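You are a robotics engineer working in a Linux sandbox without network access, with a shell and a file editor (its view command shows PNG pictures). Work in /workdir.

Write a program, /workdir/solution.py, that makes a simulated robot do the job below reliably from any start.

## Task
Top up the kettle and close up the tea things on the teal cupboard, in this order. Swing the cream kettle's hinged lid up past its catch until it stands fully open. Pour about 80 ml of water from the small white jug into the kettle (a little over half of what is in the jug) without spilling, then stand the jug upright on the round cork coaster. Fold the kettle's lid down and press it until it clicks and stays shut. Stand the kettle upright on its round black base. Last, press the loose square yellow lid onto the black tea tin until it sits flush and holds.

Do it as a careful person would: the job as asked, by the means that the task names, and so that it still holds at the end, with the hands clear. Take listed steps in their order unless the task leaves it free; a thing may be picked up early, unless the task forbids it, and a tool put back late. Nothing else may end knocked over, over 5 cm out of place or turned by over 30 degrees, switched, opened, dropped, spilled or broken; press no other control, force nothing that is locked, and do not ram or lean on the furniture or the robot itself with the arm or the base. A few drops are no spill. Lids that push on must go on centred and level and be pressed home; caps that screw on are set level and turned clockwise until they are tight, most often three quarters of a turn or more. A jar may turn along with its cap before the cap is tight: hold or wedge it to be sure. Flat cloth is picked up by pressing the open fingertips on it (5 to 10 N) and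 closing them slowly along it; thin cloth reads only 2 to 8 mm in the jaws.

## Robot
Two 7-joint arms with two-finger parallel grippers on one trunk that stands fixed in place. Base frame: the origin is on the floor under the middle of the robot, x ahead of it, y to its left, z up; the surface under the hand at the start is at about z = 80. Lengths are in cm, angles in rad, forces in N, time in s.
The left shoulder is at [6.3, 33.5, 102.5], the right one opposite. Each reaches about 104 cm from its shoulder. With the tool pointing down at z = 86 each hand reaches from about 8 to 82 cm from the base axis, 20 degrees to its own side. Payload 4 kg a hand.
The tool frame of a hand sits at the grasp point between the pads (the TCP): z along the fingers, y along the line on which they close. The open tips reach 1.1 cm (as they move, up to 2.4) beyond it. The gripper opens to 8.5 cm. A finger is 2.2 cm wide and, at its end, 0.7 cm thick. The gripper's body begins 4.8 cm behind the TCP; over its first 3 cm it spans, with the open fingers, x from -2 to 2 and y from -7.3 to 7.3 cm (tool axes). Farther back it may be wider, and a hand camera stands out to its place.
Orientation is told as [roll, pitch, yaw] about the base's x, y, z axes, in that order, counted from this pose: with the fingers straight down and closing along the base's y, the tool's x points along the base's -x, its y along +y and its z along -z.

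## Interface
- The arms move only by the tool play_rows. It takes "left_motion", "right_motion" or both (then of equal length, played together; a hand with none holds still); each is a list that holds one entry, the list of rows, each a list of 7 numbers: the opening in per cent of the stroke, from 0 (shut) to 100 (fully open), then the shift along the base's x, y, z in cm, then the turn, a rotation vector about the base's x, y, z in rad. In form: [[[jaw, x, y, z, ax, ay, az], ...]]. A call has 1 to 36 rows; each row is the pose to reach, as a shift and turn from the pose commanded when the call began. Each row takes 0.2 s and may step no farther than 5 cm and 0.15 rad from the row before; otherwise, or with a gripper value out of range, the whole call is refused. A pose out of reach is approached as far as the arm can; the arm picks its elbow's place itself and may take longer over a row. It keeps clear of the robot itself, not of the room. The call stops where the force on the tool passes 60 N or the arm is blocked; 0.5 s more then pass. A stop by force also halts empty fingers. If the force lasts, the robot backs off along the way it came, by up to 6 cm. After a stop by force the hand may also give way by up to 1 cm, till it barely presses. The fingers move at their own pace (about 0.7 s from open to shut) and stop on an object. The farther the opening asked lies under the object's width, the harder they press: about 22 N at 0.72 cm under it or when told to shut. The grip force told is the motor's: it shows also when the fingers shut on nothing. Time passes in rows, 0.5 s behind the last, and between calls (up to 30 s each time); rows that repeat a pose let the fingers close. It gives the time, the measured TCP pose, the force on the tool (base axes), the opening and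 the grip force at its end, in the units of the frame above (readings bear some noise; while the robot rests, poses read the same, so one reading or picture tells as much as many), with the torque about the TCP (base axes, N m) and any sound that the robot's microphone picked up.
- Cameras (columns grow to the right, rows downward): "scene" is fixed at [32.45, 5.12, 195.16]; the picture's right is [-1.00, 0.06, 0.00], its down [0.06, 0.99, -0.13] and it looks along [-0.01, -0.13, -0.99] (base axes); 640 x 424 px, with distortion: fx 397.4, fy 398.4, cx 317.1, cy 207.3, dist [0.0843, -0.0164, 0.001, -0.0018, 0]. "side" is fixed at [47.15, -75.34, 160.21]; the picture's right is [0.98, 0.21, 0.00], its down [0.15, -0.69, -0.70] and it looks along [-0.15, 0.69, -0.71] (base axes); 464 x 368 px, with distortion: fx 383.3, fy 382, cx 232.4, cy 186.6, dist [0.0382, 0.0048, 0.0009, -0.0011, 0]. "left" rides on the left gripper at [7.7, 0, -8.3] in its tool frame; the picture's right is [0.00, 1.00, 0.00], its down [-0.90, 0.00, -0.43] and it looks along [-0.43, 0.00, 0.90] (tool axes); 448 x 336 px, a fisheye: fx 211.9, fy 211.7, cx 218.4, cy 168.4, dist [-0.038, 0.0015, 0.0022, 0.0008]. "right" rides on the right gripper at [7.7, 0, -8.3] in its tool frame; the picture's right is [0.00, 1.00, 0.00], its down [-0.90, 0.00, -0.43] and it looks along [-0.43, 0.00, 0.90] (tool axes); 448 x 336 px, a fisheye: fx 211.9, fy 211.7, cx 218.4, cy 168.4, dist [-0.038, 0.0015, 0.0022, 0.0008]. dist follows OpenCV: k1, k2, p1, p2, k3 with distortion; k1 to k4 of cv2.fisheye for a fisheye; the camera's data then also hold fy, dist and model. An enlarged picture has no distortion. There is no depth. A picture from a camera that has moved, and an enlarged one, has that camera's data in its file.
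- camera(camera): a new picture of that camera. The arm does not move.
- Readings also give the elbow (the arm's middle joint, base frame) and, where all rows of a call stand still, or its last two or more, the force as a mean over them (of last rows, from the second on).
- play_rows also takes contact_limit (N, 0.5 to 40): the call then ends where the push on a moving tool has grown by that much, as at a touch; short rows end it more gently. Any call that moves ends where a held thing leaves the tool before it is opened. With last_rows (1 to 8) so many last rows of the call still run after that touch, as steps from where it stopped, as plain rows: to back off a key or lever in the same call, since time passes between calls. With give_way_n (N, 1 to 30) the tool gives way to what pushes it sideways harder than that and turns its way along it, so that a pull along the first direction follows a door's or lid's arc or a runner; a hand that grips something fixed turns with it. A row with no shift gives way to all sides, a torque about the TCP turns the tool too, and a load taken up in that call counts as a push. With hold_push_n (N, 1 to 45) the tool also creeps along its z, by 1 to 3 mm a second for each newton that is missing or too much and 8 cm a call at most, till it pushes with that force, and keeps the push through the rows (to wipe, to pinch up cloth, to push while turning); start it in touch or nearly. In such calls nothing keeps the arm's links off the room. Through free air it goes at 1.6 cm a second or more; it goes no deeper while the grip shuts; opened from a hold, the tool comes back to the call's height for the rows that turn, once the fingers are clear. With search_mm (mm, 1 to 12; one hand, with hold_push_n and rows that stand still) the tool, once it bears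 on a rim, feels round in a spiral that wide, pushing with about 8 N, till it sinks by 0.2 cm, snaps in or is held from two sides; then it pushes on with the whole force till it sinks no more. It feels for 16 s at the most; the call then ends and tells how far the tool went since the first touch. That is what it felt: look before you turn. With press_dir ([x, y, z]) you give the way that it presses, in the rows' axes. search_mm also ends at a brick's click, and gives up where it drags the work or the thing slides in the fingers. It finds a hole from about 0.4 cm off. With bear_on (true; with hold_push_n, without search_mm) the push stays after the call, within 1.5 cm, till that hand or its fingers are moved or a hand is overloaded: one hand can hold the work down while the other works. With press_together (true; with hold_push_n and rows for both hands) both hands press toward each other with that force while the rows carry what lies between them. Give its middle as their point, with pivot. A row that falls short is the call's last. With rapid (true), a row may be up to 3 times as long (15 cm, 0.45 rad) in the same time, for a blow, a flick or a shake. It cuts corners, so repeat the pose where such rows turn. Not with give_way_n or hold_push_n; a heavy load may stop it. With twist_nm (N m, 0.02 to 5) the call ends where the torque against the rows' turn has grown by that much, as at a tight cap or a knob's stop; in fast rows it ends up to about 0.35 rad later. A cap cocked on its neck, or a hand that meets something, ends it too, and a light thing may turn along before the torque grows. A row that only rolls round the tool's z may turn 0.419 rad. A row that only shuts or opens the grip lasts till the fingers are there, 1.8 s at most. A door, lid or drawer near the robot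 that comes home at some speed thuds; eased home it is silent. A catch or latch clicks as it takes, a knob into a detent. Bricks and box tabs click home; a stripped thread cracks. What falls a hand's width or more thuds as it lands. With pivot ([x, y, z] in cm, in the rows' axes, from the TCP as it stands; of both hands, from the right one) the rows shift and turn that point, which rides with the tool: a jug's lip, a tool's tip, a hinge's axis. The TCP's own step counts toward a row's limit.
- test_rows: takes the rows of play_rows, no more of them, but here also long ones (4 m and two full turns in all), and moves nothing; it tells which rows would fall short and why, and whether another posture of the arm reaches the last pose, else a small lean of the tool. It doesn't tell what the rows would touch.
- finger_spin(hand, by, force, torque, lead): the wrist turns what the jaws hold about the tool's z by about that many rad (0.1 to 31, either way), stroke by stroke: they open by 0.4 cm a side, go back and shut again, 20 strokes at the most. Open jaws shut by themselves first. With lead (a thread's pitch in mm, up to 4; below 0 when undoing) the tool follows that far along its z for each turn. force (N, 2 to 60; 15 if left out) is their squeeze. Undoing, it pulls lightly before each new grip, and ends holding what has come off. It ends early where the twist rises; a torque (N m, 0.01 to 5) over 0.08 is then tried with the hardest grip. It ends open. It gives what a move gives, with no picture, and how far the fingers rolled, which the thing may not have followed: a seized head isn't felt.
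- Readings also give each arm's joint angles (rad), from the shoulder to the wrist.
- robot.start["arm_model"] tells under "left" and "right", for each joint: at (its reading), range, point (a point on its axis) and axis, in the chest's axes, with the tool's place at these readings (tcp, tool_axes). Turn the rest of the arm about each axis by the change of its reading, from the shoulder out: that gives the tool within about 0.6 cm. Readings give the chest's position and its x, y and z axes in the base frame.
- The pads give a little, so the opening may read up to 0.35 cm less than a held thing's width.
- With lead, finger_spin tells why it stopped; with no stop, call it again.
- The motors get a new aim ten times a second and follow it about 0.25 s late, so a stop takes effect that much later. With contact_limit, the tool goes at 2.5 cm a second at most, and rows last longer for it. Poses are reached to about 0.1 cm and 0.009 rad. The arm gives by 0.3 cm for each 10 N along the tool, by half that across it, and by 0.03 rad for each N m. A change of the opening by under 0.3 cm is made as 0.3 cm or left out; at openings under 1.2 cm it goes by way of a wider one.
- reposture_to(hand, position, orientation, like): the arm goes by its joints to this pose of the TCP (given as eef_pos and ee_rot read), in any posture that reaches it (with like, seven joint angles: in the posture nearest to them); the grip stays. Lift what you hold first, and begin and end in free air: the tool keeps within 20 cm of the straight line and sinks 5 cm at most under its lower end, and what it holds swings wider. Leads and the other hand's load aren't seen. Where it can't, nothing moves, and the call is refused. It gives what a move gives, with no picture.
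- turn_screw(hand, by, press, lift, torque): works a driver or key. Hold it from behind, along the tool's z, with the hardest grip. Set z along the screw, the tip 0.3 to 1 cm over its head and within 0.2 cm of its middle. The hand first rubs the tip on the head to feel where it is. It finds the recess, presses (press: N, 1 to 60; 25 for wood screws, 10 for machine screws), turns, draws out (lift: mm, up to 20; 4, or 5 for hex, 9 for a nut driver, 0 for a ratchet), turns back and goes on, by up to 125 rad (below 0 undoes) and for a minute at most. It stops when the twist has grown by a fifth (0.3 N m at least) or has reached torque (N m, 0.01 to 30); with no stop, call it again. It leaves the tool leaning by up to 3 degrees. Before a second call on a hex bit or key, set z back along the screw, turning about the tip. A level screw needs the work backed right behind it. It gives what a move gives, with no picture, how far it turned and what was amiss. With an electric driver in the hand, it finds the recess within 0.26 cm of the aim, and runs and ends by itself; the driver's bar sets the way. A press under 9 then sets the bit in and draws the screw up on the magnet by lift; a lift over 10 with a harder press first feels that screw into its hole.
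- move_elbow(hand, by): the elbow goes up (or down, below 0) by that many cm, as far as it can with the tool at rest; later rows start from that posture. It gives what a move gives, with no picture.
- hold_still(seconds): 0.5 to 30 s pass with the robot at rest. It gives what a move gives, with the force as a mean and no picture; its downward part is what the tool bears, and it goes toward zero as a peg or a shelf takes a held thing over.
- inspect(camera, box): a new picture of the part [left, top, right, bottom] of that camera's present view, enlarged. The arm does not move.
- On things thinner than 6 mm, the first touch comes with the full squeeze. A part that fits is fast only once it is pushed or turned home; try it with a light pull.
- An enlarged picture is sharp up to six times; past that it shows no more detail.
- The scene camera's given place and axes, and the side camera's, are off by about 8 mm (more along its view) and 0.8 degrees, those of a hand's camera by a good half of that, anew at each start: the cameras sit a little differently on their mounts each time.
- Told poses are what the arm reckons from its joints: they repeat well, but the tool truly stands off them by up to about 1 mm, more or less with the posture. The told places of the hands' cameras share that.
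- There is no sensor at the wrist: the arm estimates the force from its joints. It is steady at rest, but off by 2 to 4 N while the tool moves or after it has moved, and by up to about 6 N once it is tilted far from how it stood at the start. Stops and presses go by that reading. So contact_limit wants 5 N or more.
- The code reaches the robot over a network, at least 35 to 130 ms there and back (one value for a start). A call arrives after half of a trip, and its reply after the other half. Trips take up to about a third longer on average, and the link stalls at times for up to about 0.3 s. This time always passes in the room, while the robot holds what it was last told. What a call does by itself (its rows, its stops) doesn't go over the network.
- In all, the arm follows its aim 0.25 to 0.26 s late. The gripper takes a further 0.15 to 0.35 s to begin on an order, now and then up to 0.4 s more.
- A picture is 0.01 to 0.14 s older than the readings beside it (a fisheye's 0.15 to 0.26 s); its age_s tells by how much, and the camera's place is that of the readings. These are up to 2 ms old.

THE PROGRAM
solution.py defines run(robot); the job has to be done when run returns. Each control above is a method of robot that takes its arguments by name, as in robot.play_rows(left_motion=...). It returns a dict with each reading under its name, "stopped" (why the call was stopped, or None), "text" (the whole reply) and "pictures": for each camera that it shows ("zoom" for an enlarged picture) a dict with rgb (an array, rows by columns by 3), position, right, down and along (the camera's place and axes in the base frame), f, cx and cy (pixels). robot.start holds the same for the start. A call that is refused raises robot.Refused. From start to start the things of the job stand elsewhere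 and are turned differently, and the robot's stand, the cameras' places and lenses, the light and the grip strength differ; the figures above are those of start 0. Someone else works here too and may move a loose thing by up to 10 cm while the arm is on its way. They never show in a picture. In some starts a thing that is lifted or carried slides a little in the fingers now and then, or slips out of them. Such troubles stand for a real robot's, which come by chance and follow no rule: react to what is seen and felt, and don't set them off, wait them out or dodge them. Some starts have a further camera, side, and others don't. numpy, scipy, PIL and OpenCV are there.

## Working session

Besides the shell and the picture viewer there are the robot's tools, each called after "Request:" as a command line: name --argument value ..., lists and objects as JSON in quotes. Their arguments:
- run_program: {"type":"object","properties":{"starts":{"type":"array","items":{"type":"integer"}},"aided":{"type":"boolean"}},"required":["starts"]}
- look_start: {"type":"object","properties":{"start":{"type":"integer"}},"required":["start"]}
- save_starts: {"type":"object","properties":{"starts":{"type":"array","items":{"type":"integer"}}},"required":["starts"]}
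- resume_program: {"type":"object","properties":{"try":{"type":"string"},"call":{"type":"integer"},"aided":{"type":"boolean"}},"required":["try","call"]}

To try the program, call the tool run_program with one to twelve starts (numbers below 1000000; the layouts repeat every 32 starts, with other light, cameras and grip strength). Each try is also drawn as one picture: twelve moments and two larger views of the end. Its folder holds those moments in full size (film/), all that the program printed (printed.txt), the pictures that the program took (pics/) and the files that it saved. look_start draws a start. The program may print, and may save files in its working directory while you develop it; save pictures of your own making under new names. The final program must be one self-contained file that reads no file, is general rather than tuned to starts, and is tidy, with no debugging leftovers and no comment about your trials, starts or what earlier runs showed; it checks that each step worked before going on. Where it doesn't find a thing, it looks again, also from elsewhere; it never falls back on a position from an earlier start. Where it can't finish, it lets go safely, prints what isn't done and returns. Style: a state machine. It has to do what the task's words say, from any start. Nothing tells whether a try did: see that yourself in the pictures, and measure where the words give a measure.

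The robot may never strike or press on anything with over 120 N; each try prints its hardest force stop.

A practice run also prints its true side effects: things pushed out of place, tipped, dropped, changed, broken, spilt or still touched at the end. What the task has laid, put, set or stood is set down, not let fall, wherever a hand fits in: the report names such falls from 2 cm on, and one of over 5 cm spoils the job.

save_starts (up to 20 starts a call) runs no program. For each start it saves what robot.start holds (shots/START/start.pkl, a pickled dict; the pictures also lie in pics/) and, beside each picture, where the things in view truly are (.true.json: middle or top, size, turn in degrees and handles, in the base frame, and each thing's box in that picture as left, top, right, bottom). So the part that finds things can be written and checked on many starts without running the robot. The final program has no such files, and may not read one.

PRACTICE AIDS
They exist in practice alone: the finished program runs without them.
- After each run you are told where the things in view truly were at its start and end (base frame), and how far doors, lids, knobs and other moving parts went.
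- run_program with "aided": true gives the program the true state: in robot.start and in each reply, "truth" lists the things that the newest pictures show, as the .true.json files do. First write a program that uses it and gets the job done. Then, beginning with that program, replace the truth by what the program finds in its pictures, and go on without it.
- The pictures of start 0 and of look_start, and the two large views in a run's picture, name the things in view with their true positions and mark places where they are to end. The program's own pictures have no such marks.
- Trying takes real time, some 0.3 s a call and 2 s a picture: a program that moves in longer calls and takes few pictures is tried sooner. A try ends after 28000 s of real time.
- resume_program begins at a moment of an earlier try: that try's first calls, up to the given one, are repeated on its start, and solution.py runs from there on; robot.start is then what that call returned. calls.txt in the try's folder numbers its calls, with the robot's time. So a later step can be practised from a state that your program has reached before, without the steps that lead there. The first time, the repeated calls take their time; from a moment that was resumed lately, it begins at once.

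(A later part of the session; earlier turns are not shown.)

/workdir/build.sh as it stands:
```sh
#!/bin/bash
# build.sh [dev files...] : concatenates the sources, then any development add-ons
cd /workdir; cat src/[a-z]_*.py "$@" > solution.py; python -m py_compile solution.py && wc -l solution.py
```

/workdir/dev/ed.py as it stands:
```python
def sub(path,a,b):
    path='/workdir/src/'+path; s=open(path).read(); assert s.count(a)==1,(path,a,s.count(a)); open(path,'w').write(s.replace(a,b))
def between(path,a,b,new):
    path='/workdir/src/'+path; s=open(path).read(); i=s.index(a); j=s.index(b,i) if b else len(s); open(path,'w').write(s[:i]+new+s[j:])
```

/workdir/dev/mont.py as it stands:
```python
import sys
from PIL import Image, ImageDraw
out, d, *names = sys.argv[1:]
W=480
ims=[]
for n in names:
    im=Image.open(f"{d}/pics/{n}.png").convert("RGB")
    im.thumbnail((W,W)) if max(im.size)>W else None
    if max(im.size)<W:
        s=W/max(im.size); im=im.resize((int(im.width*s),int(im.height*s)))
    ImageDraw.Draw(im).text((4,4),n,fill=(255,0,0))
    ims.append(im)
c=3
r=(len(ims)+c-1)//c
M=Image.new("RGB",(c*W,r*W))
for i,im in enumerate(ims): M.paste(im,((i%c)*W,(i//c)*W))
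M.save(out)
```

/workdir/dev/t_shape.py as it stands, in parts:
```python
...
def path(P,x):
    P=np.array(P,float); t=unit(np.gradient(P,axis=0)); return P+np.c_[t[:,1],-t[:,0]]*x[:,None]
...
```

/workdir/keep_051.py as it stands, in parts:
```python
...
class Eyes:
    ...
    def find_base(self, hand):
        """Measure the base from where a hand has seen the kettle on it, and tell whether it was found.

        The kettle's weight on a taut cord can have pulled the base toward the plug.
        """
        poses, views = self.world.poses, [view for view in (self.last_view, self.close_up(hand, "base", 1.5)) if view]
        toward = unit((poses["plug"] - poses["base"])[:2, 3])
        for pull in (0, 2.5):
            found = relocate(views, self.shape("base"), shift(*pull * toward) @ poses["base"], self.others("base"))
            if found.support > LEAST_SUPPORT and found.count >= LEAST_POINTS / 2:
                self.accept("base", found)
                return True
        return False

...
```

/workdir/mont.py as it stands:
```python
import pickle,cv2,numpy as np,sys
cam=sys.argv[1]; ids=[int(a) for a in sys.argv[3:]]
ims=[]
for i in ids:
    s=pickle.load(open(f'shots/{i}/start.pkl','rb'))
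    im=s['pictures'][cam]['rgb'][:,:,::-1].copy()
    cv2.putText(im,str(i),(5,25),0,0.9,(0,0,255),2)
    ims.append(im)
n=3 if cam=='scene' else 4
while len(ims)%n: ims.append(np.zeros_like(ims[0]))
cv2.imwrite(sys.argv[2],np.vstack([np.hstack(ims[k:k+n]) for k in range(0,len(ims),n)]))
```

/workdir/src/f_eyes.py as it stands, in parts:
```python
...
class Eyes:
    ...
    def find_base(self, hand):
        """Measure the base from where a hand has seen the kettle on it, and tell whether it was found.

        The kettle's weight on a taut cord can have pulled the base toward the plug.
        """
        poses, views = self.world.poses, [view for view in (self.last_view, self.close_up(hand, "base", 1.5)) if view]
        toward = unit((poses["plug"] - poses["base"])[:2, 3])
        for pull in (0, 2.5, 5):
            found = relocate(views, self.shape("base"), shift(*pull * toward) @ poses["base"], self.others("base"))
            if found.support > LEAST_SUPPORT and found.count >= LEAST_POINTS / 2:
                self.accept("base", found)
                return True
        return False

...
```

```bash
cd /workdir; sleep 20; cat v/basetest.txt
```

```text
033_start72 007 pulled 1.6 err 0.23 s0.84/40 
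033_start72 013 pulled 0.6 err 0.24 s0.68/50 
034_start82 023 pulled 3.1 err 0.11 s0.62/35 
034_start82 031 pulled 1.5 err 0.18 s1.00/8 one view
034_start82 037 pulled 1.6 err 0.20 s1.00/9 one view
034_start82 043 pulled 1.5 err 0.20 s1.00/8 one view
034_start82 049 pulled 1.6 err 0.21 s1.00/9 one view
035_start100 036 pulled 0.2 err 0.14 s0.73/26 one view
035_start101 039 pulled 0.2 err 0.24 s0.96/52 
035_start102 039 pulled 0.3 err 0.41 s0.78/41 
035_start103 036 pulled 0.3 err 0.08 s0.72/45 
035_start105 033 pulled 0.2 err 0.22 s0.76/50 
035_start107 039 pulled 0.3 err 0.24 s0.67/51 
035_start96 036 pulled 0.2 err 0.08 s0.76/21 one view
035_start97 039 pulled 0.3 err 0.26 s0.63/48 
036_start109 040 pulled 0.3 err 0.33 s0.72/41 
036_start110 033 pulled 0.2 err 0.23 s0.80/50 
036_start111 035 pulled 0.2 err 0.17 s0.93/48 
036_start113 037 pulled 0.8 err 0.17 s0.81/52 
036_start115 039 pulled 0.2 err 0.26 s0.78/40 
036_start116 043 pulled 0.2 err 0.20 s0.84/40 
036_start117 035 pulled 0.1 err 0.17 s0.84/25 one view
036_start118 040 pulled 0.1 err 0.12 s0.70/23 one view
038_start110 033 pulled 0.2 err 0.21 s0.79/49 
038_start119 036 pulled 0.1 err 0.04 s0.73/52 
038_start120 048 pulled 0.0 err 0.11 s0.65/44 
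038_start121 045 pulled 0.2 err 0.17 s0.62/24 one view
038_start122 037 pulled 0.1 err 0.12 s0.71/41 
038_start123 050 pulled 0.2 err 0.11 s0.71/48 
038_start124 036 pulled 0.1 err 0.11 s0.71/49 
038_start125 039 pulled 0.2 err 0.15 s0.75/39 
038_start126 038 pulled 0.1 err 0.12 s0.78/41 
038_start127 036 pulled 0.2 err 0.12 s0.75/24 one view
039_start104 036 pulled 2.9 err 0.20 s0.80/45 
039_start106 036 pulled 1.3 err 0.20 s0.81/47 
039_start112 036 pulled 1.4 err 0.12 s0.85/33 
039_start114 041 pulled 2.4 err 0.28 s1.00/11 
039_start114 047 pulled 1.6 err 0.14 s0.76/29 
039_start121 036 pulled 0.1 err 0.20 s0.64/25 one view
039_start99 035 pulled 0.3 err 0.18 s0.74/41 
040_start128 069 pulled 0.1 err 0.21 s0.93/39 
040_start129 064 pulled 0.2 err 0.19 s0.92/35 
040_start130 069 pulled 0.2 err 0.21 s0.74/42 
040_start132 062 pulled 0.2 err 0.13 s0.74/23 one view
040_start132 068 pulled 0.2 err 0.14 s0.76/51 
040_start133 045 pulled 0.1 err 0.03 s0.86/50 
040_start134 065 pulled 0.1 err 0.15 s0.76/42 
042_start165 039 pulled 0.2 err 0.02 s0.71/49 
042_start169 057 pulled 0.2 err 0.25 s0.69/52 
```

```bash
cd /workdir; python - <<'E'
import sys; sys.path.insert(0,'dev')
from ed import *
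sub('f_eyes.py','for pull in (0, 2.5, 5):','for pull in (0, 2.5):')
E
./build.sh; diff keep_051.py solution.py; cp solution.py keep_056.py; awk 'length>120' solution.py | wc -l
```

```text
1814 solution.py
86a87,94
> def unwound(turns):
>     """A run of rotation vectors, written so that it goes on past half a turn without a jump."""
>     run = [np.zeros(3)]
>     for vector in turns:
>         run.append(min(vector, vector - 2 * np.pi * unit(vector), key=lambda form: np.linalg.norm(form - run[-1])))
>     return np.array(run[1:])
> 
> 
559c567
<                      rotation_between(start, steps)]
---
>                      unwound(rotation_between(start, steps))]
0
```

Request:
run_program --starts '[146,242,211,212,213,214,215,216,217,218,219,220]'

```text
start 146: the program ran to its end; ended at 780 s after 340 calls; force stops 0; side effects: electric kettle base was pushed out of place; picture: runs/056_start146/film.png
truly, at the start (base frame, cm): kettle lid middle [59.3, -13.8, 99.9], turned to -0.0 degrees (shut 0.0, open 82.0); milk jug middle [40.1, -3.9, 85.0], turned -169.0 degrees; kettle middle [59.0, -11.0, 89.8], turned 96.0 degrees; coaster middle [38.5, 23.1, 80.3], turned 150.0 degrees; electric kettle base top [59.9, -39.0, 81.8], turned 142.0 degrees; tea tin middle [52.8, 37.4, 85.6], turned 3.0 degrees; lid middle [51.0, 27.0, 80.9], turned 0.0 degrees
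truly, at the end (base frame, cm): kettle lid middle [61.9, -40.7, 102.3], turned to -0.0 degrees (shut 0.0, open 82.0); milk jug middle [38.1, 21.6, 85.6], turned -104.0 degrees; kettle middle [61.9, -43.3, 92.1], turned -93.0 degrees; coaster middle [38.5, 23.1, 80.3], turned 150.0 degrees; electric kettle base top [62.7, -44.2, 81.7], turned 120.0 degrees; tea tin middle [52.8, 37.4, 85.6], turned 3.0 degrees; kettle switch middle [52.2, -45.1, 84.3], turned to 0.0 degrees (shut 0.0, open 14.0); teaspoon middle [40.0, 37.0, 80.7], turned 10.0 degrees; kettle plug middle [71.8, -46.0, 98.0], turned -90.0 degrees; dial middle [62.0, 38.0, 84.8], turned to 0.0 degrees (shut 0.0, open 355.0); lid middle [51.0, 27.0, 80.9], turned 0.0 degrees; teapot middle [44.6, 75.0, 91.9], turned 0.0 degrees; kitchen timer middle [62.0, 38.0, 81.7], turned -90.0 degrees; kettle cord middle [66.4, -41.9, 84.8]; kettle base middle [62.7, -44.2, 81.1], turned 30.0 degrees
truly, parts that move: kettle lid turns from 0 (shut) to 82 (open) degrees: -0 at the start, -0 to 82 on the way, -0 at the end; dial turns from 0 (shut) to 355 (open) degrees: 0 at the start, 0 to 0 on the way, 0 at the end; kettle switch turns from 0 (shut) to 14 (open) degrees: -0 at the start, -0 to -0 on the way, 0 at the end
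Poured: 82 of 140 ml
Poured: 83 of 140 ml
move_kettle: the thing slipped out of the fingers
move_kettle: the thing slipped out of the fingers
check_kettle: the base is no longer where it was
check_kettle: the base is no longer where it was
check_kettle: the base is no longer where it was
check_kettle: the base is no longer where it was
Not done: standing the kettle on its base; pressing the lid onto the tin; the last check

start 242: the program ran to its end; ended at 389 s after 179 calls; force stops 0; side effects: none; picture: runs/056_start242/film.png
truly, at the start (base frame, cm): kettle lid middle [59.3, -13.8, 99.9], turned to -0.0 degrees (shut 0.0, open 82.0); milk jug middle [40.1, -3.9, 85.0], turned -169.0 degrees; kettle middle [59.0, -11.0, 89.8], turned 96.0 degrees; coaster middle [38.5, 23.1, 80.3], turned 150.0 degrees; electric kettle base top [59.9, -39.0, 81.8], turned 142.0 degrees; tea tin middle [52.8, 37.4, 85.6], turned 3.0 degrees; lid middle [51.0, 27.0, 80.9], turned 0.0 degrees
truly, at the end (base frame, cm): kettle lid middle [60.2, -38.7, 102.7], turned to -0.0 degrees (shut 0.0, open 82.0); milk jug middle [36.8, 23.3, 85.6], turned 178.0 degrees; kettle middle [61.4, -41.2, 92.6], turned -96.0 degrees; coaster middle [38.5, 23.1, 80.3], turned 150.0 degrees; tea tin middle [52.9, 37.4, 85.6], turned 3.0 degrees; lid middle [52.9, 37.4, 90.7], turned 3.0 degrees; kettle switch middle [52.8, -42.4, 83.6], turned to -0.0 degrees (shut 0.0, open 14.0); teaspoon middle [40.0, 37.0, 80.7], turned 10.0 degrees; kettle plug middle [71.8, -46.0, 98.0], turned -90.0 degrees; dial middle [62.0, 38.0, 84.8], turned to 0.0 degrees (shut 0.0, open 355.0); kettle cord middle [64.9, -41.1, 85.1]; teapot middle [44.6, 75.0, 91.9], turned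 0.0 degrees; kitchen timer middle [62.0, 38.0, 81.7], turned -90.0 degrees; kettle base middle [63.3, -39.2, 81.4], turned 57.0 degrees
truly, parts that move: kettle lid turns from 0 (shut) to 82 (open) degrees: -0 at the start, -0 to 82 on the way, -0 at the end; dial turns from 0 (shut) to 355 (open) degrees: 0 at the start, 0 to 0 on the way, 0 at the end; kettle switch turns from 0 (shut) to 14 (open) degrees: -0 at the start, -0 to -0 on the way, -0 at the end; left tea cupboard door turns from 0 (shut) to 108 (open) degrees: 0 at the start, 0 to 0 on the way, 0 at the end
Poured: 81 of 140 ml
The kettle stands 1.1 cm off the middle of its base and leans by 9 deg
Done: the kettle's lid clicked shut and the tin's lid snapped home

start 211: the program ran to its end; ended at 425 s after 190 calls; force stops 0; side effects: none; picture: runs/056_start211/film.png
truly, at the start (base frame, cm): kettle lid middle [55.8, -12.8, 99.9], turned to -0.0 degrees (shut 0.0, open 82.0); milk jug middle [32.9, 1.4, 85.0], turned -102.0 degrees; kettle middle [53.2, -11.8, 89.8], turned 159.0 degrees; coaster middle [31.3, 24.8, 80.3], turned -96.0 degrees; electric kettle base top [40.2, -36.6, 81.7], turned -58.0 degrees; tea tin middle [56.4, 17.7, 85.6], turned 100.0 degrees; lid middle [46.0, 27.0, 80.9], turned 0.0 degrees; kettle plug middle [66.8, -46.0, 98.0], turned -90.0 degrees; kettle cord middle [56.1, -47.3, 85.9]
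truly, at the end (base frame, cm): kettle lid middle [40.4, -36.9, 101.5], turned to -0.0 degrees (shut 0.0, open 82.0); milk jug middle [30.3, 26.3, 85.6], turned 129.0 degrees; kettle middle [39.3, -39.4, 91.4], turned -111.0 degrees; coaster middle [31.3, 24.8, 80.3], turned -96.0 degrees; electric kettle base top [40.2, -36.6, 81.7], turned -58.0 degrees; tea tin middle [56.5, 17.7, 85.6], turned 100.0 degrees; kettle plug middle [66.8, -46.0, 98.0], turned -90.0 degrees; kettle switch middle [29.4, -38.1, 83.8], turned to 0.0 degrees (shut 0.0, open 14.0); kettle cord middle [56.1, -47.3, 85.9]; kettle base middle [40.2, -36.6, 81.1], turned -148.0 degrees; teaspoon middle [35.0, 37.0, 80.7], turned 10.0 degrees; dial middle [57.0, 38.0, 84.8], turned to 0.0 degrees (shut 0.0, open 355.0); kitchen timer middle [57.0, 38.0, 81.7], turned -90.0 degrees; lid middle [56.5, 17.7, 90.7], turned 10.0 degrees; teapot middle [39.6, 75.0, 91.9], turned 0.0 degrees
truly, parts that move: kettle lid turns from 0 (shut) to 82 (open) degrees: -0 at the start, -0 to 82 on the way, -0 at the end; dial turns from 0 (shut) to 355 (open) degrees: 0 at the start, 0 to 0 on the way, 0 at the end; kettle switch turns from 0 (shut) to 14 (open) degrees: -0 at the start, -0 to -0 on the way, 0 at the end; left tea cupboard door turns from 0 (shut) to 108 (open) degrees: 0 at the start, 0 to 0 on the way, 0 at the end
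Poured: 84 of 139 ml
The kettle stands 0.3 cm off the middle of its base and leans by 1 deg
Done: the kettle's lid clicked shut and the tin's lid snapped home

start 212: the program ran to its end; ended at 392 s after 177 calls; force stops 0; side effects: none; picture: runs/056_start212/film.png
truly, at the start (base frame, cm): kettle lid middle [52.7, -1.1, 99.9], turned to -0.0 degrees (shut 0.0, open 82.0); milk jug middle [33.5, 1.2, 85.0], turned -45.0 degrees; kettle middle [52.5, 1.7, 89.8], turned 95.0 degrees; coaster middle [35.0, 18.9, 80.3], turned 46.0 degrees; electric kettle base top [52.4, -30.6, 81.7], turned 62.0 degrees; tea tin middle [61.5, 25.5, 85.6], turned -10.0 degrees; lid middle [46.0, 32.0, 80.9], turned 0.0 degrees
truly, at the end (base frame, cm): kettle lid middle [52.4, -30.9, 101.5], turned to -0.0 degrees (shut 0.0, open 82.0); milk jug middle [33.3, 18.4, 85.6], turned -165.0 degrees; kettle middle [53.1, -28.2, 91.4], turned 78.0 degrees; coaster middle [35.0, 18.9, 80.3], turned 46.0 degrees; electric kettle base top [52.3, -30.8, 81.7], turned 62.0 degrees; tea tin middle [61.6, 25.5, 85.6], turned -10.0 degrees; kettle plug middle [66.8, -41.0, 98.0], turned -90.0 degrees; teaspoon middle [35.0, 42.0, 80.7], turned 10.0 degrees; dial middle [57.0, 43.0, 84.8], turned to 0.0 degrees (shut 0.0, open 355.0); lid middle [61.6, 25.5, 90.7], turned -100.0 degrees; kitchen timer middle [57.0, 43.0, 81.7], turned -90.0 degrees; kettle base middle [52.3, -30.8, 81.1], turned -28.0 degrees; kettle cord middle [63.0, -31.5, 85.3]; kettle switch middle [63.0, -27.9, 83.8], turned to 0.0 degrees (shut 0.0, open 14.0)
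truly, parts that move: kettle lid turns from 0 (shut) to 82 (open) degrees: -0 at the start, -0 to 82 on the way, -0 at the end; dial turns from 0 (shut) to 355 (open) degrees: 0 at the start, 0 to 0 on the way, 0 at the end; kettle switch turns from 0 (shut) to 14 (open) degrees: -0 at the start, -0 to -0 on the way, 0 at the end; left tea cupboard door turns from 0 (shut) to 108 (open) degrees: 0 at the start, 0 to 0 on the way, 0 at the end
Poured: 81 of 140 ml
The kettle stands 0.5 cm off the middle of its base and leans by 1 deg
Done: the kettle's lid clicked shut and the tin's lid snapped home

start 213: the program ran to its end; ended at 406 s after 180 calls; force stops 0; side effects: none; picture: runs/056_start213/film.png
truly, at the start (base frame, cm): kettle lid middle [53.9, -7.1, 99.9], turned to -0.0 degrees (shut 0.0, open 82.0); milk jug middle [35.8, -12.7, 85.0], turned 102.0 degrees; kettle middle [56.4, -5.8, 89.8], turned 28.0 degrees; coaster middle [33.6, 20.0, 80.3], turned 159.0 degrees; electric kettle base top [54.7, -42.3, 81.7], turned 94.0 degrees; tea tin middle [60.0, 27.9, 85.6], turned 77.0 degrees; lid middle [46.0, 27.0, 80.9], turned 0.0 degrees
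truly, at the end (base frame, cm): kettle lid middle [55.1, -42.2, 101.5], turned to -0.0 degrees (shut 0.0, open 82.0); milk jug middle [31.9, 19.9, 85.6], turned -177.0 degrees; kettle middle [54.6, -44.9, 91.4], turned -99.0 degrees; coaster middle [33.6, 20.1, 80.3], turned 159.0 degrees; electric kettle base top [54.7, -42.3, 81.7], turned 95.0 degrees; tea tin middle [60.0, 27.9, 85.6], turned 77.0 degrees; kettle switch middle [44.6, -45.7, 83.8], turned to 0.0 degrees (shut 0.0, open 14.0); kettle plug middle [66.8, -46.0, 98.0], turned -90.0 degrees; teaspoon middle [35.0, 37.0, 80.7], turned 10.0 degrees; lid middle [60.0, 27.9, 90.7], turned -103.0 degrees; dial middle [57.0, 38.0, 84.8], turned to 0.0 degrees (shut 0.0, open 355.0); kettle cord middle [61.3, -37.6, 85.7]; kettle base middle [54.7, -42.3, 81.1], turned 5.0 degrees; kitchen timer middle [57.0, 38.0, 81.7], turned -90.0 degrees; teapot middle [39.6, 75.0, 91.9], turned 0.0 degrees
truly, parts that move: kettle lid turns from 0 (shut) to 82 (open) degrees: -0 at the start, -0 to 82 on the way, -0 at the end; dial turns from 0 (shut) to 355 (open) degrees: 0 at the start, 0 to 0 on the way, 0 at the end; kettle switch turns from 0 (shut) to 14 (open) degrees: -0 at the start, -0 to -0 on the way, 0 at the end; right tea cupboard door turns from 0 (shut) to 108 (open) degrees: 0 at the start, 0 to 0 on the way, 0 at the end; left tea cupboard door turns from 0 (shut) to 108 (open) degrees: 0 at the start, 0 to 0 on the way, 0 at the end
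Poured: 81 of 139 ml
The kettle stands 0.5 cm off the middle of its base and leans by 0 deg
Done: the kettle's lid clicked shut and the tin's lid snapped home

start 214: the program ran to its end; ended at 441 s after 196 calls; force stops 0; side effects: none; picture: runs/056_start214/film.png
truly, at the start (base frame, cm): kettle lid middle [58.7, -2.5, 99.9], turned to -0.0 degrees (shut 0.0, open 82.0); milk jug middle [32.9, -6.8, 85.0], turned 99.0 degrees; kettle middle [57.5, 0.0, 89.8], turned 117.0 degrees; coaster middle [31.4, 23.1, 80.3], turned -177.0 degrees; electric kettle base top [52.0, -29.6, 81.7], turned 56.0 degrees; tea tin middle [59.9, 20.6, 85.6], turned 97.0 degrees; lid middle [46.0, 32.0, 80.9], turned 0.0 degrees
truly, at the end (base frame, cm): kettle lid middle [51.8, -30.0, 101.5], turned to -0.0 degrees (shut 0.0, open 82.0); milk jug middle [30.3, 24.5, 85.6], turned 125.0 degrees; kettle middle [50.6, -32.5, 91.4], turned -114.0 degrees; coaster middle [31.4, 23.1, 80.3], turned -177.0 degrees; electric kettle base top [51.9, -29.6, 81.7], turned 56.0 degrees; tea tin middle [60.0, 20.6, 85.6], turned 98.0 degrees; kettle plug middle [66.8, -41.0, 98.0], turned -90.0 degrees; kettle switch middle [40.9, -30.7, 83.8], turned to 0.0 degrees (shut 0.0, open 14.0); teaspoon middle [35.0, 42.0, 80.7], turned 10.0 degrees; dial middle [57.0, 43.0, 84.8], turned to 0.0 degrees (shut 0.0, open 355.0); kitchen timer middle [57.0, 43.0, 81.7], turned -90.0 degrees; lid middle [60.0, 20.6, 90.7], turned -82.0 degrees; kettle base middle [51.9, -29.6, 81.1], turned -34.0 degrees; kettle cord middle [62.6, -31.0, 86.0]
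truly, parts that move: kettle lid turns from 0 (shut) to 82 (open) degrees: -0 at the start, -0 to 82 on the way, -0 at the end; dial turns from 0 (shut) to 355 (open) degrees: 0 at the start, 0 to 0 on the way, 0 at the end; kettle switch turns from 0 (shut) to 14 (open) degrees: -0 at the start, -0 to -0 on the way, 0 at the end; right tea cupboard door turns from 0 (shut) to 108 (open) degrees: 0 at the start, 0 to 0 on the way, 0 at the end; left tea cupboard door turns from 0 (shut) to 108 (open) degrees: 0 at the start, 0 to 0 on the way, 0 at the end
Poured: 81 of 137 ml
The kettle stands 0.2 cm off the middle of its base and leans by 0 deg
Done: the kettle's lid clicked shut and the tin's lid snapped home

start 215: the program ran to its end; ended at 413 s after 179 calls; force stops 0; side effects: none; picture: runs/056_start215/film.png
truly, at the start (base frame, cm): kettle lid middle [46.3, -14.9, 99.9], turned to -0.0 degrees (shut 0.0, open 82.0); milk jug middle [40.1, 0.8, 85.0], turned -11.0 degrees; kettle middle [49.1, -15.0, 89.8], turned 0.0 degrees; coaster middle [34.6, 18.4, 80.3], turned -79.0 degrees; electric kettle base top [37.7, -38.7, 81.7], turned -2.0 degrees; tea tin middle [54.7, 8.6, 85.6], turned 174.0 degrees; lid middle [46.0, 22.0, 80.9], turned 0.0 degrees; kettle switch middle [51.5, -24.7, 82.2], turned to -0.0 degrees (shut 0.0, open 14.0); teaspoon middle [35.0, 32.0, 80.7], turned 10.0 degrees
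truly, at the end (base frame, cm): kettle lid middle [37.9, -38.5, 101.5], turned to -0.0 degrees (shut 0.0, open 82.0); milk jug middle [36.5, 18.1, 85.6], turned -9.0 degrees; kettle middle [37.8, -41.2, 91.4], turned -93.0 degrees; coaster middle [34.6, 18.4, 80.3], turned -79.0 degrees; electric kettle base top [37.8, -38.6, 81.7], turned -2.0 degrees; tea tin middle [54.7, 8.6, 85.6], turned 174.0 degrees; kettle switch middle [28.0, -43.2, 83.8], turned to 0.0 degrees (shut 0.0, open 14.0); kettle plug middle [66.8, -51.0, 98.0], turned -90.0 degrees; kettle base middle [37.8, -38.6, 81.1], turned -92.0 degrees; kettle cord middle [57.4, -45.7, 85.6]; teaspoon middle [35.0, 32.0, 80.7], turned 10.0 degrees; teapot middle [39.6, 70.0, 91.9], turned 0.0 degrees; dial middle [57.0, 33.0, 84.8], turned to 0.0 degrees (shut 0.0, open 355.0); kitchen timer middle [57.0, 33.0, 81.7], turned -90.0 degrees; lid middle [54.7, 8.6, 90.7], turned 84.0 degrees
truly, parts that move: kettle lid turns from 0 (shut) to 82 (open) degrees: -0 at the start, -0 to 82 on the way, -0 at the end; kettle switch turns from 0 (shut) to 14 (open) degrees: -0 at the start, -0 to -0 on the way, 0 at the end; dial turns from 0 (shut) to 355 (open) degrees: 0 at the start, 0 to 0 on the way, 0 at the end; left tea cupboard door turns from 0 (shut) to 108 (open) degrees: 0 at the start, 0 to 0 on the way, 0 at the end
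Poured: 81 of 140 ml
The kettle stands 0.7 cm off the middle of its base and leans by 1 deg
Done: the kettle's lid clicked shut and the tin's lid snapped home

start 216: the program ran to its end; ended at 391 s after 180 calls; force stops 0; side effects: none; picture: runs/056_start216/film.png
truly, at the start (base frame, cm): kettle lid middle [49.5, -6.6, 99.9], turned to -0.0 degrees (shut 0.0, open 82.0); milk jug middle [42.3, 14.2, 85.0], turned 100.0 degrees; kettle middle [52.0, -5.4, 89.8], turned 27.0 degrees; coaster middle [33.1, 30.5, 80.3], turned -57.0 degrees; electric kettle base top [51.7, -35.2, 81.7], turned -106.0 degrees; tea tin middle [62.3, 26.4, 85.6], turned -109.0 degrees; lid middle [46.0, 32.0, 80.9], turned 0.0 degrees
truly, at the end (base frame, cm): kettle lid middle [51.9, -35.1, 101.5], turned to -0.0 degrees (shut 0.0, open 82.0); milk jug middle [31.6, 31.3, 85.6], turned 156.0 degrees; kettle middle [51.3, -37.8, 91.4], turned -101.0 degrees; coaster middle [33.1, 30.5, 80.3], turned -57.0 degrees; electric kettle base top [51.7, -35.2, 81.7], turned -106.0 degrees; tea tin middle [62.4, 26.5, 85.6], turned -109.0 degrees; kettle switch middle [41.4, -38.3, 83.8], turned to 0.0 degrees (shut 0.0, open 14.0); kettle plug middle [66.8, -41.0, 98.0], turned -90.0 degrees; kettle cord middle [56.5, -44.9, 87.3]; teaspoon middle [35.0, 42.0, 80.7], turned 10.0 degrees; dial middle [57.0, 43.0, 84.8], turned to 0.0 degrees (shut 0.0, open 355.0); lid middle [62.4, 26.5, 90.7], turned 70.0 degrees; kettle base middle [51.7, -35.2, 81.1], turned 164.0 degrees; kitchen timer middle [57.0, 43.0, 81.7], turned -90.0 degrees
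truly, parts that move: kettle lid turns from 0 (shut) to 82 (open) degrees: -0 at the start, -0 to 82 on the way, -0 at the end; dial turns from 0 (shut) to 355 (open) degrees: 0 at the start, 0 to 0 on the way, 0 at the end; kettle switch turns from 0 (shut) to 14 (open) degrees: -0 at the start, -0 to -0 on the way, 0 at the end; right tea cupboard door turns from 0 (shut) to 108 (open) degrees: 0 at the start, 0 to 0 on the way, 0 at the end; left tea cupboard door turns from 0 (shut) to 108 (open) degrees: 0 at the start, 0 to 0 on the way, 0 at the end
Poured: 79 of 141 ml
The kettle stands 0.4 cm off the middle of its base and leans by 0 deg
Done: the kettle's lid clicked shut and the tin's lid snapped home

start 217: the program ran to its end; ended at 440 s after 186 calls; force stops 0; side effects: none; picture: runs/056_start217/film.png
truly, at the start (base frame, cm): kettle lid middle [54.3, -8.5, 99.9], turned to -0.0 degrees (shut 0.0, open 82.0); milk jug middle [33.2, 10.4, 85.0], turned 173.0 degrees; kettle middle [57.1, -8.5, 89.8], turned 2.0 degrees; coaster middle [31.5, 25.4, 80.3], turned -30.0 degrees; electric kettle base top [52.0, -34.6, 81.7], turned 63.0 degrees; tea tin middle [62.4, 18.4, 85.6], turned -108.0 degrees; lid middle [46.0, 27.0, 80.9], turned 0.0 degrees; teaspoon middle [35.0, 37.0, 80.7], turned 10.0 degrees
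truly, at the end (base frame, cm): kettle lid middle [51.9, -35.0, 101.5], turned to -0.0 degrees (shut 0.0, open 82.0); milk jug middle [33.3, 25.0, 85.6], turned -12.0 degrees; kettle middle [51.2, -37.7, 91.4], turned -105.0 degrees; coaster middle [31.5, 25.4, 80.3], turned -30.0 degrees; electric kettle base top [52.0, -34.6, 81.7], turned 62.0 degrees; tea tin middle [62.5, 18.4, 85.6], turned -108.0 degrees; kettle switch middle [41.2, -37.6, 83.8], turned to 0.0 degrees (shut 0.0, open 14.0); kettle plug middle [66.8, -46.0, 98.0], turned -90.0 degrees; teaspoon middle [35.0, 37.0, 80.7], turned 10.0 degrees; dial middle [57.0, 38.0, 84.8], turned to 0.0 degrees (shut 0.0, open 355.0); kettle base middle [52.0, -34.6, 81.1], turned -28.0 degrees; kettle cord middle [61.9, -35.7, 86.4]; kitchen timer middle [57.0, 38.0, 81.7], turned -90.0 degrees; teapot middle [39.6, 75.0, 91.9], turned 0.0 degrees; lid middle [62.5, 18.4, 90.7], turned 162.0 degrees
truly, parts that move: kettle lid turns from 0 (shut) to 82 (open) degrees: -0 at the start, -0 to 82 on the way, -0 at the end; dial turns from 0 (shut) to 355 (open) degrees: 0 at the start, 0 to 0 on the way, 0 at the end; kettle switch turns from 0 (shut) to 14 (open) degrees: 0 at the start, 0 to 0 on the way, 0 at the end; left tea cupboard door turns from 0 (shut) to 108 (open) degrees: 0 at the start, 0 to 0 on the way, 0 at the end
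Poured: 81 of 140 ml
The kettle stands 0.1 cm off the middle of its base and leans by 0 deg
Done: the kettle's lid clicked shut and the tin's lid snapped home

start 218: the program ran to its end; ended at 412 s after 181 calls; force stops 0; side effects: none; picture: runs/056_start218/film.png
truly, at the start (base frame, cm): kettle lid middle [46.3, -9.9, 99.9], turned to -0.0 degrees (shut 0.0, open 82.0); milk jug middle [43.3, 7.2, 85.0], turned -150.0 degrees; kettle middle [49.1, -10.0, 89.8], turned 0.0 degrees; coaster middle [33.9, 24.0, 80.3], turned 82.0 degrees; electric kettle base top [42.7, -29.8, 81.7], turned -89.0 degrees; tea tin middle [57.9, 8.2, 85.6], turned -86.0 degrees; lid middle [46.0, 27.0, 80.9], turned 0.0 degrees; kettle switch middle [51.5, -19.7, 82.2], turned to -0.0 degrees (shut 0.0, open 14.0)
truly, at the end (base frame, cm): kettle lid middle [42.8, -30.2, 101.5], turned to -0.0 degrees (shut 0.0, open 82.0); milk jug middle [32.4, 24.9, 85.6], turned 149.0 degrees; kettle middle [42.1, -33.0, 91.4], turned -102.0 degrees; coaster middle [33.9, 24.0, 80.3], turned 82.0 degrees; electric kettle base top [42.7, -29.8, 81.7], turned -89.0 degrees; tea tin middle [58.0, 8.2, 85.6], turned -86.0 degrees; kettle plug middle [66.8, -46.0, 98.0], turned -90.0 degrees; kettle cord middle [54.6, -43.2, 86.6]; kettle switch middle [32.2, -33.3, 83.8], turned to 0.0 degrees (shut 0.0, open 14.0); teaspoon middle [35.0, 37.0, 80.7], turned 10.0 degrees; dial middle [57.0, 38.0, 84.8], turned to 0.0 degrees (shut 0.0, open 355.0); kettle base middle [42.7, -29.8, 81.1], turned -179.0 degrees; kitchen timer middle [57.0, 38.0, 81.7], turned -90.0 degrees; teapot middle [39.6, 75.0, 91.9], turned 0.0 degrees
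truly, parts that move: kettle lid turns from 0 (shut) to 82 (open) degrees: -0 at the start, -0 to 82 on the way, -0 at the end; kettle switch turns from 0 (shut) to 14 (open) degrees: -0 at the start, -0 to -0 on the way, 0 at the end; dial turns from 0 (shut) to 355 (open) degrees: 0 at the start, 0 to 0 on the way, 0 at the end; left tea cupboard door turns from 0 (shut) to 108 (open) degrees: 0 at the start, 0 to 0 on the way, 0 at the end
Poured: 81 of 139 ml
The kettle stands 0.2 cm off the middle of its base and leans by 0 deg
Done: the kettle's lid clicked shut and the tin's lid snapped home

start 219: the program ran to its end; ended at 513 s after 218 calls; force stops 0; side effects: none; picture: runs/056_start219/film.png
truly, at the start (base frame, cm): kettle lid middle [45.2, -3.3, 99.9], turned to -0.0 degrees (shut 0.0, open 82.0); milk jug middle [38.3, 13.5, 85.0], turned 149.0 degrees; kettle middle [42.4, -3.5, 89.8], turned -175.0 degrees; coaster middle [31.6, 28.5, 80.3], turned -90.0 degrees; electric kettle base top [51.9, -29.6, 81.7], turned -90.0 degrees; tea tin middle [57.9, 17.6, 85.6], turned 101.0 degrees; kettle switch middle [39.2, 6.0, 82.2], turned to -0.0 degrees (shut 0.0, open 14.0); lid middle [46.0, 32.0, 80.9], turned 0.0 degrees
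truly, at the end (base frame, cm): kettle lid middle [51.9, -30.1, 101.5], turned to -0.0 degrees (shut 0.0, open 82.0); milk jug middle [30.1, 29.7, 85.6], turned 143.0 degrees; kettle middle [51.0, -32.8, 91.4], turned -108.0 degrees; coaster middle [31.6, 28.5, 80.3], turned -90.0 degrees; electric kettle base top [51.9, -29.6, 81.7], turned -90.0 degrees; tea tin middle [58.0, 17.6, 85.6], turned 102.0 degrees; kettle plug middle [66.8, -41.0, 98.0], turned -90.0 degrees; kettle switch middle [41.1, -32.0, 83.8], turned to 0.0 degrees (shut 0.0, open 14.0); teaspoon middle [35.0, 42.0, 80.7], turned 10.0 degrees; kettle cord middle [58.2, -43.7, 86.4]; dial middle [57.0, 43.0, 84.8], turned to 0.0 degrees (shut 0.0, open 355.0); kitchen timer middle [57.0, 43.0, 81.7], turned -90.0 degrees; kettle base middle [51.9, -29.6, 81.1], turned 180.0 degrees; lid middle [58.0, 17.6, 90.7], turned 12.0 degrees
truly, parts that move: kettle lid turns from 0 (shut) to 82 (open) degrees: -0 at the start, -0 to 82 on the way, -0 at the end; kettle switch turns from 0 (shut) to 14 (open) degrees: -0 at the start, -0 to -0 on the way, 0 at the end; dial turns from 0 (shut) to 355 (open) degrees: 0 at the start, 0 to 0 on the way, 0 at the end; left tea cupboard door turns from 0 (shut) to 108 (open) degrees: 0 at the start, 0 to 0 on the way, 0 at the end
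Poured: 80 of 139 ml
The kettle stands 0.3 cm off the middle of its base and leans by 1 deg
Done: the kettle's lid clicked shut and the tin's lid snapped home

start 220: the program ran to its end; ended at 480 s after 208 calls; force stops 0; side effects: none; picture: runs/056_start220/film.png
truly, at the start (base frame, cm): kettle lid middle [51.6, -24.0, 99.9], turned to -0.0 degrees (shut 0.0, open 82.0); milk jug middle [36.9, -5.2, 85.0], turned 16.0 degrees; kettle middle [54.4, -23.4, 89.8], turned 13.0 degrees; coaster middle [33.2, 20.2, 80.3], turned 35.0 degrees; electric kettle base top [46.2, -45.8, 81.7], turned 10.0 degrees; tea tin middle [52.0, 9.9, 85.6], turned -25.0 degrees; lid middle [46.0, 22.0, 80.9], turned 0.0 degrees; kettle plug middle [66.8, -51.0, 98.0], turned -90.0 degrees; kettle switch middle [58.8, -32.3, 82.2], turned to -0.0 degrees (shut 0.0, open 14.0)
truly, at the end (base frame, cm): kettle lid middle [46.4, -46.2, 101.5], turned to -0.0 degrees (shut 0.0, open 82.0); milk jug middle [31.6, 21.1, 85.6], turned 156.0 degrees; kettle middle [46.0, -49.0, 91.4], turned -96.0 degrees; coaster middle [33.2, 20.2, 80.3], turned 35.0 degrees; electric kettle base top [46.2, -45.8, 81.7], turned 10.0 degrees; tea tin middle [52.1, 9.8, 85.6], turned -25.0 degrees; kettle switch middle [36.2, -50.3, 83.8], turned to 0.0 degrees (shut 0.0, open 14.0); kettle plug middle [66.8, -51.0, 98.0], turned -90.0 degrees; kettle base middle [46.2, -45.8, 81.1], turned -80.0 degrees; teaspoon middle [35.0, 32.0, 80.7], turned 10.0 degrees; teapot middle [39.6, 70.0, 91.9], turned 0.0 degrees; dial middle [57.0, 33.0, 84.8], turned to 0.0 degrees (shut 0.0, open 355.0); kitchen timer middle [57.0, 33.0, 81.7], turned -90.0 degrees; kettle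 cord middle [62.8, -50.2, 84.4]; lid middle [52.1, 9.8, 90.7], turned -25.0 degrees
truly, parts that move: kettle lid turns from 0 (shut) to 82 (open) degrees: -0 at the start, -0 to 82 on the way, -0 at the end; kettle switch turns from 0 (shut) to 14 (open) degrees: -0 at the start, -0 to -0 on the way, 0 at the end; dial turns from 0 (shut) to 355 (open) degrees: 0 at the start, 0 to 0 on the way, 0 at the end; left tea cupboard door turns from 0 (shut) to 108 (open) degrees: 0 at the start, 0 to 0 on the way, 0 at the end
Poured: 80 of 140 ml
move_kettle: the thing slipped out of the fingers
The kettle stands 0.3 cm off the middle of its base and leans by 0 deg
Done: the kettle's lid clicked shut and the tin's lid snapped home
```

View /workdir/runs/056_start146/film.png

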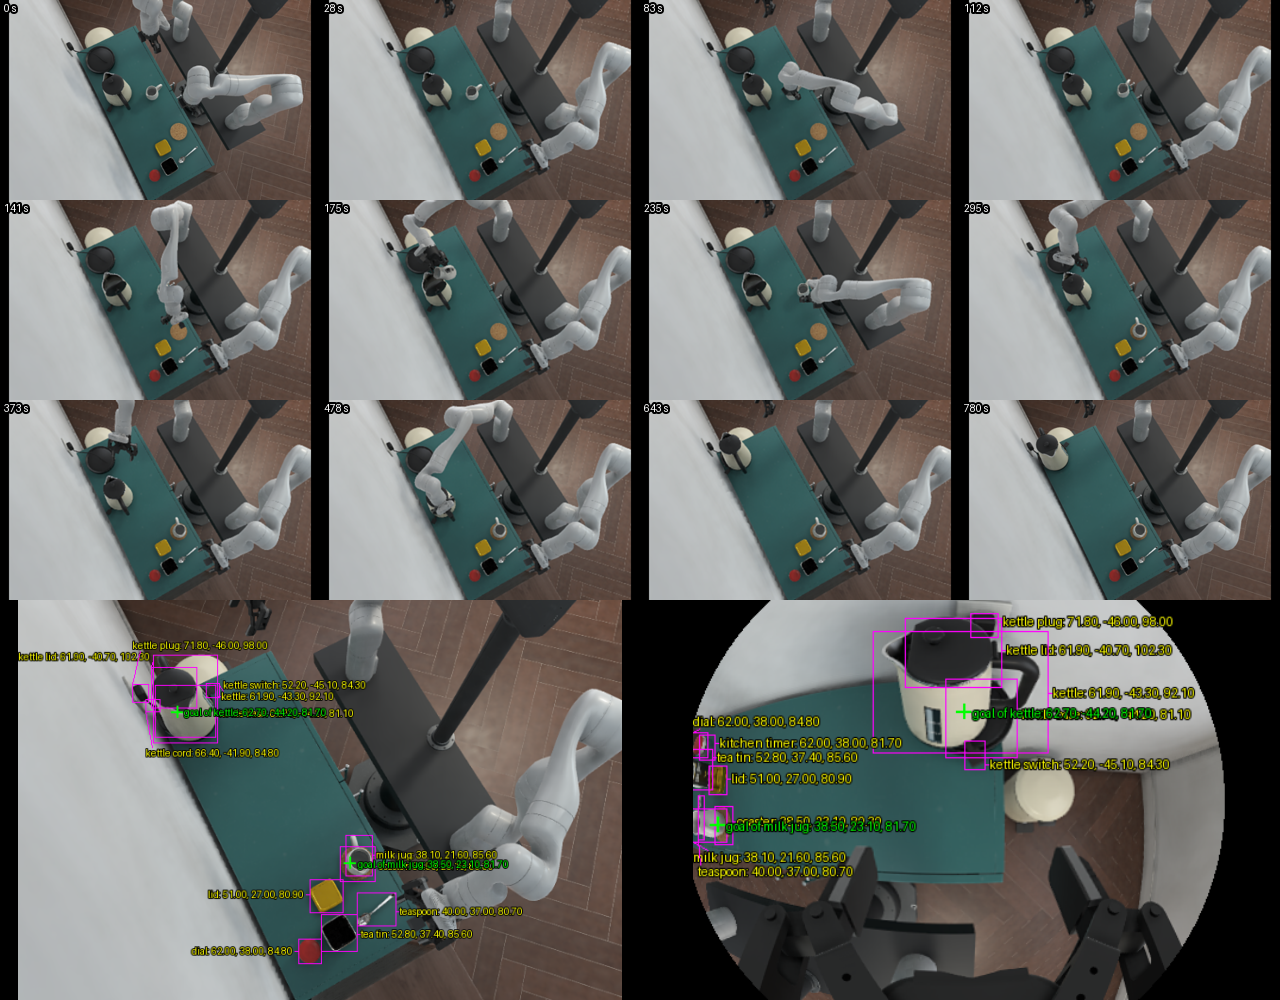

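```bash
cd /workdir; awk '$1>=135{printf "%s:%s:%s ",$1,$2,substr($4,1,4)}' runs/056_start146/calls.txt; echo; ls runs/056_start146/pics | grep png | tr '\n' ' '
```

```text
135:302.2:repo 136:303.4:play 137:309.5:play 138:309.5:insp 139:311.0:play 140:314.3:play 141:316.5:play 142:321.4:play 143:321.5:insp 144:321.9:insp 145:322.4:test 146:324.0:play 147:326.7:play 148:328.9:play 149:332.9:play 150:335.1:repo 151:336.9:play 152:338.1:play 153:339.3:play 154:342.4:play 155:342.4:came 156:345.6:play 157:346.8:play 158:346.9:came 159:350.0:play 160:350.1:came 161:353.3:play 162:354.7:play 163:354.8:came 164:373.4:play 165:373.4:insp 166:373.6:insp 167:376.7:play 168:377.8:play 169:380.8:play 170:380.9:insp 171:383.5:play 172:384.7:play 173:390.4:play 174:390.5:insp 175:391.9:play 176:395.3:play 177:397.5:play 178:400.9:play 179:403.1:play 180:405.3:play 181:409.5:play 182:412.7:repo 183:414.9:play 184:416.0:play 185:417.2:play 186:420.3:play 187:420.4:came 188:423.6:play 189:424.7:play 190:424.8:came 191:427.9:play 192:428.0:came 193:431.2:play 194:432.4:play 195:432.4:came 196:452.9:play 197:453.0:insp 198:453.2:insp 199:456.2:play 200:457.4:play 201:460.4:play 202:460.5:insp 203:463.1:play 204:464.4:repo 205:465.6:play 206:471.3:play 207:471.4:insp 208:472.9:play 209:476.2:play 210:478.4:play 211:483.3:play 212:483.4:insp 213:483.8:insp 214:484.4:test 215:488.9:play 216:489.0:insp 217:489.1:insp 218:490.8:play 219:498.1:play 220:501.1:play 221:505.0:play 222:507.2:play 223:510.1:play 224:510.3:insp 225:510.5:insp 226:515.2:play 227:515.3:insp 228:517.0:play 229:519.1:play 230:521.8:play 231:524.4:repo 232:525.6:play 233:526.7:play 234:527.9:play 235:531.0:play 236:531.1:came 237:534.3:play 238:535.5:play 239:535.5:came 240:538.6:play 241:538.7:came 242:541.9:play 243:543.1:play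 244:543.2:came 245:560.8:play 246:560.9:insp 247:561.1:insp 248:564.9:play 249:565.0:insp 250:566.6:play 251:568.7:play 252:572.1:play 253:573.3:play 254:574.5:play 255:575.7:play 256:579.0:play 257:579.0:came 258:582.2:play 259:583.6:repo 260:584.8:play 261:584.9:came 262:588.0:play 263:588.1:came 264:591.3:play 265:592.5:play 266:592.5:came 267:609.5:play 268:609.6:insp 269:609.8:insp 270:613.5:play 271:613.6:insp 272:615.2:play 273:617.4:play 274:620.8:play 275:621.9:play 276:623.1:play 277:624.3:play 278:627.6:play 279:627.7:came 280:630.9:play 281:632.4:repo 282:633.6:play 283:633.7:came 284:636.8:play 285:636.9:came 286:640.1:play 287:641.4:repo 288:642.6:play 289:642.7:came 290:659.6:play 291:659.6:insp 292:659.9:insp 293:663.6:play 294:663.7:insp 295:665.3:play 296:667.5:play 297:670.9:play 298:671.9:repo 299:673.1:play 300:674.3:play 301:675.5:play 302:678.5:play 303:678.6:came 304:681.8:play 305:683.0:play 306:683.1:came 307:686.2:play 308:686.3:came 309:689.5:play 310:690.7:play 311:690.7:came 312:707.6:play 313:707.7:insp 314:708.0:insp 315:711.6:play 316:711.7:insp 317:715.1:play 318:716.3:play 319:721.2:play 320:721.3:insp 321:722.8:play 322:726.1:play 323:728.5:play 324:733.9:play 325:733.9:insp 326:734.4:test 327:741.2:play 328:745.9:play 329:746.0:insp 330:746.1:insp 331:748.5:play 332:756.1:play 333:757.8:play 334:762.8:play 335:766.6:play 336:768.8:play 337:770.9:play 338:773.3:play 339:777.9:play 340:779.5:play 
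000_left.png 000_right.png 000_scene.png 000_side.png 005_zoom.png 006_zoom.png 013_zoom.png 014_zoom.png 016_left.png 021_left.png 024_right.png 027_right.png 030_zoom.png 032_zoom.png 040_zoom.png 046_zoom.png 050_zoom.png 056_zoom.png 059_zoom.png 067_zoom.png 077_zoom.png 080_zoom.png 087_zoom.png 094_zoom.png 097_zoom.png 098_zoom.png 105_zoom.png 109_zoom.png 117_zoom.png 119_zoom.png 127_zoom.png 133_zoom.png 136_zoom.png 137_zoom.png 143_zoom.png 144_zoom.png 150_zoom.png 161_zoom.png 163_zoom.png 168_zoom.png 174_zoom.png 175_zoom.png 187_left.png 191_left.png 193_right.png 196_right.png 199_zoom.png 200_zoom.png 204_zoom.png 208_zoom.png 223_left.png 226_left.png 228_right.png 231_right.png 234_zoom.png 235_zoom.png 239_zoom.png 244_zoom.png 250_zoom.png 251_zoom.png 254_zoom.png 255_zoom.png 263_zoom.png 264_zoom.png 266_zoom.png 275_left.png 279_left.png 281_right.png 284_right.png 286_zoom.png 287_zoom.png 290_zoom.png 298_left.png 302_left.png 304_right.png 307_right.png 310_zoom.png 311_zoom.png 313_zoom.png 321_left.png 325_left.png 327_right.png 332_right.png 334_zoom.png 335_zoom.png 337_zoom.png 347_left.png 350_left.png 352_right.png 355_right.png 357_zoom.png 358_zoom.png 360_zoom.png 365_zoom.png 370_zoom.png 374_zoom.png 375_zoom.png 
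```

```bash
cd /workdir; python dev/mont.py v/m.png runs/056_start146 239_zoom 254_zoom 263_zoom 264_zoom 266_zoom 284_right 290_zoom 360_zoom 374_zoom
```

```text
(no output)
```

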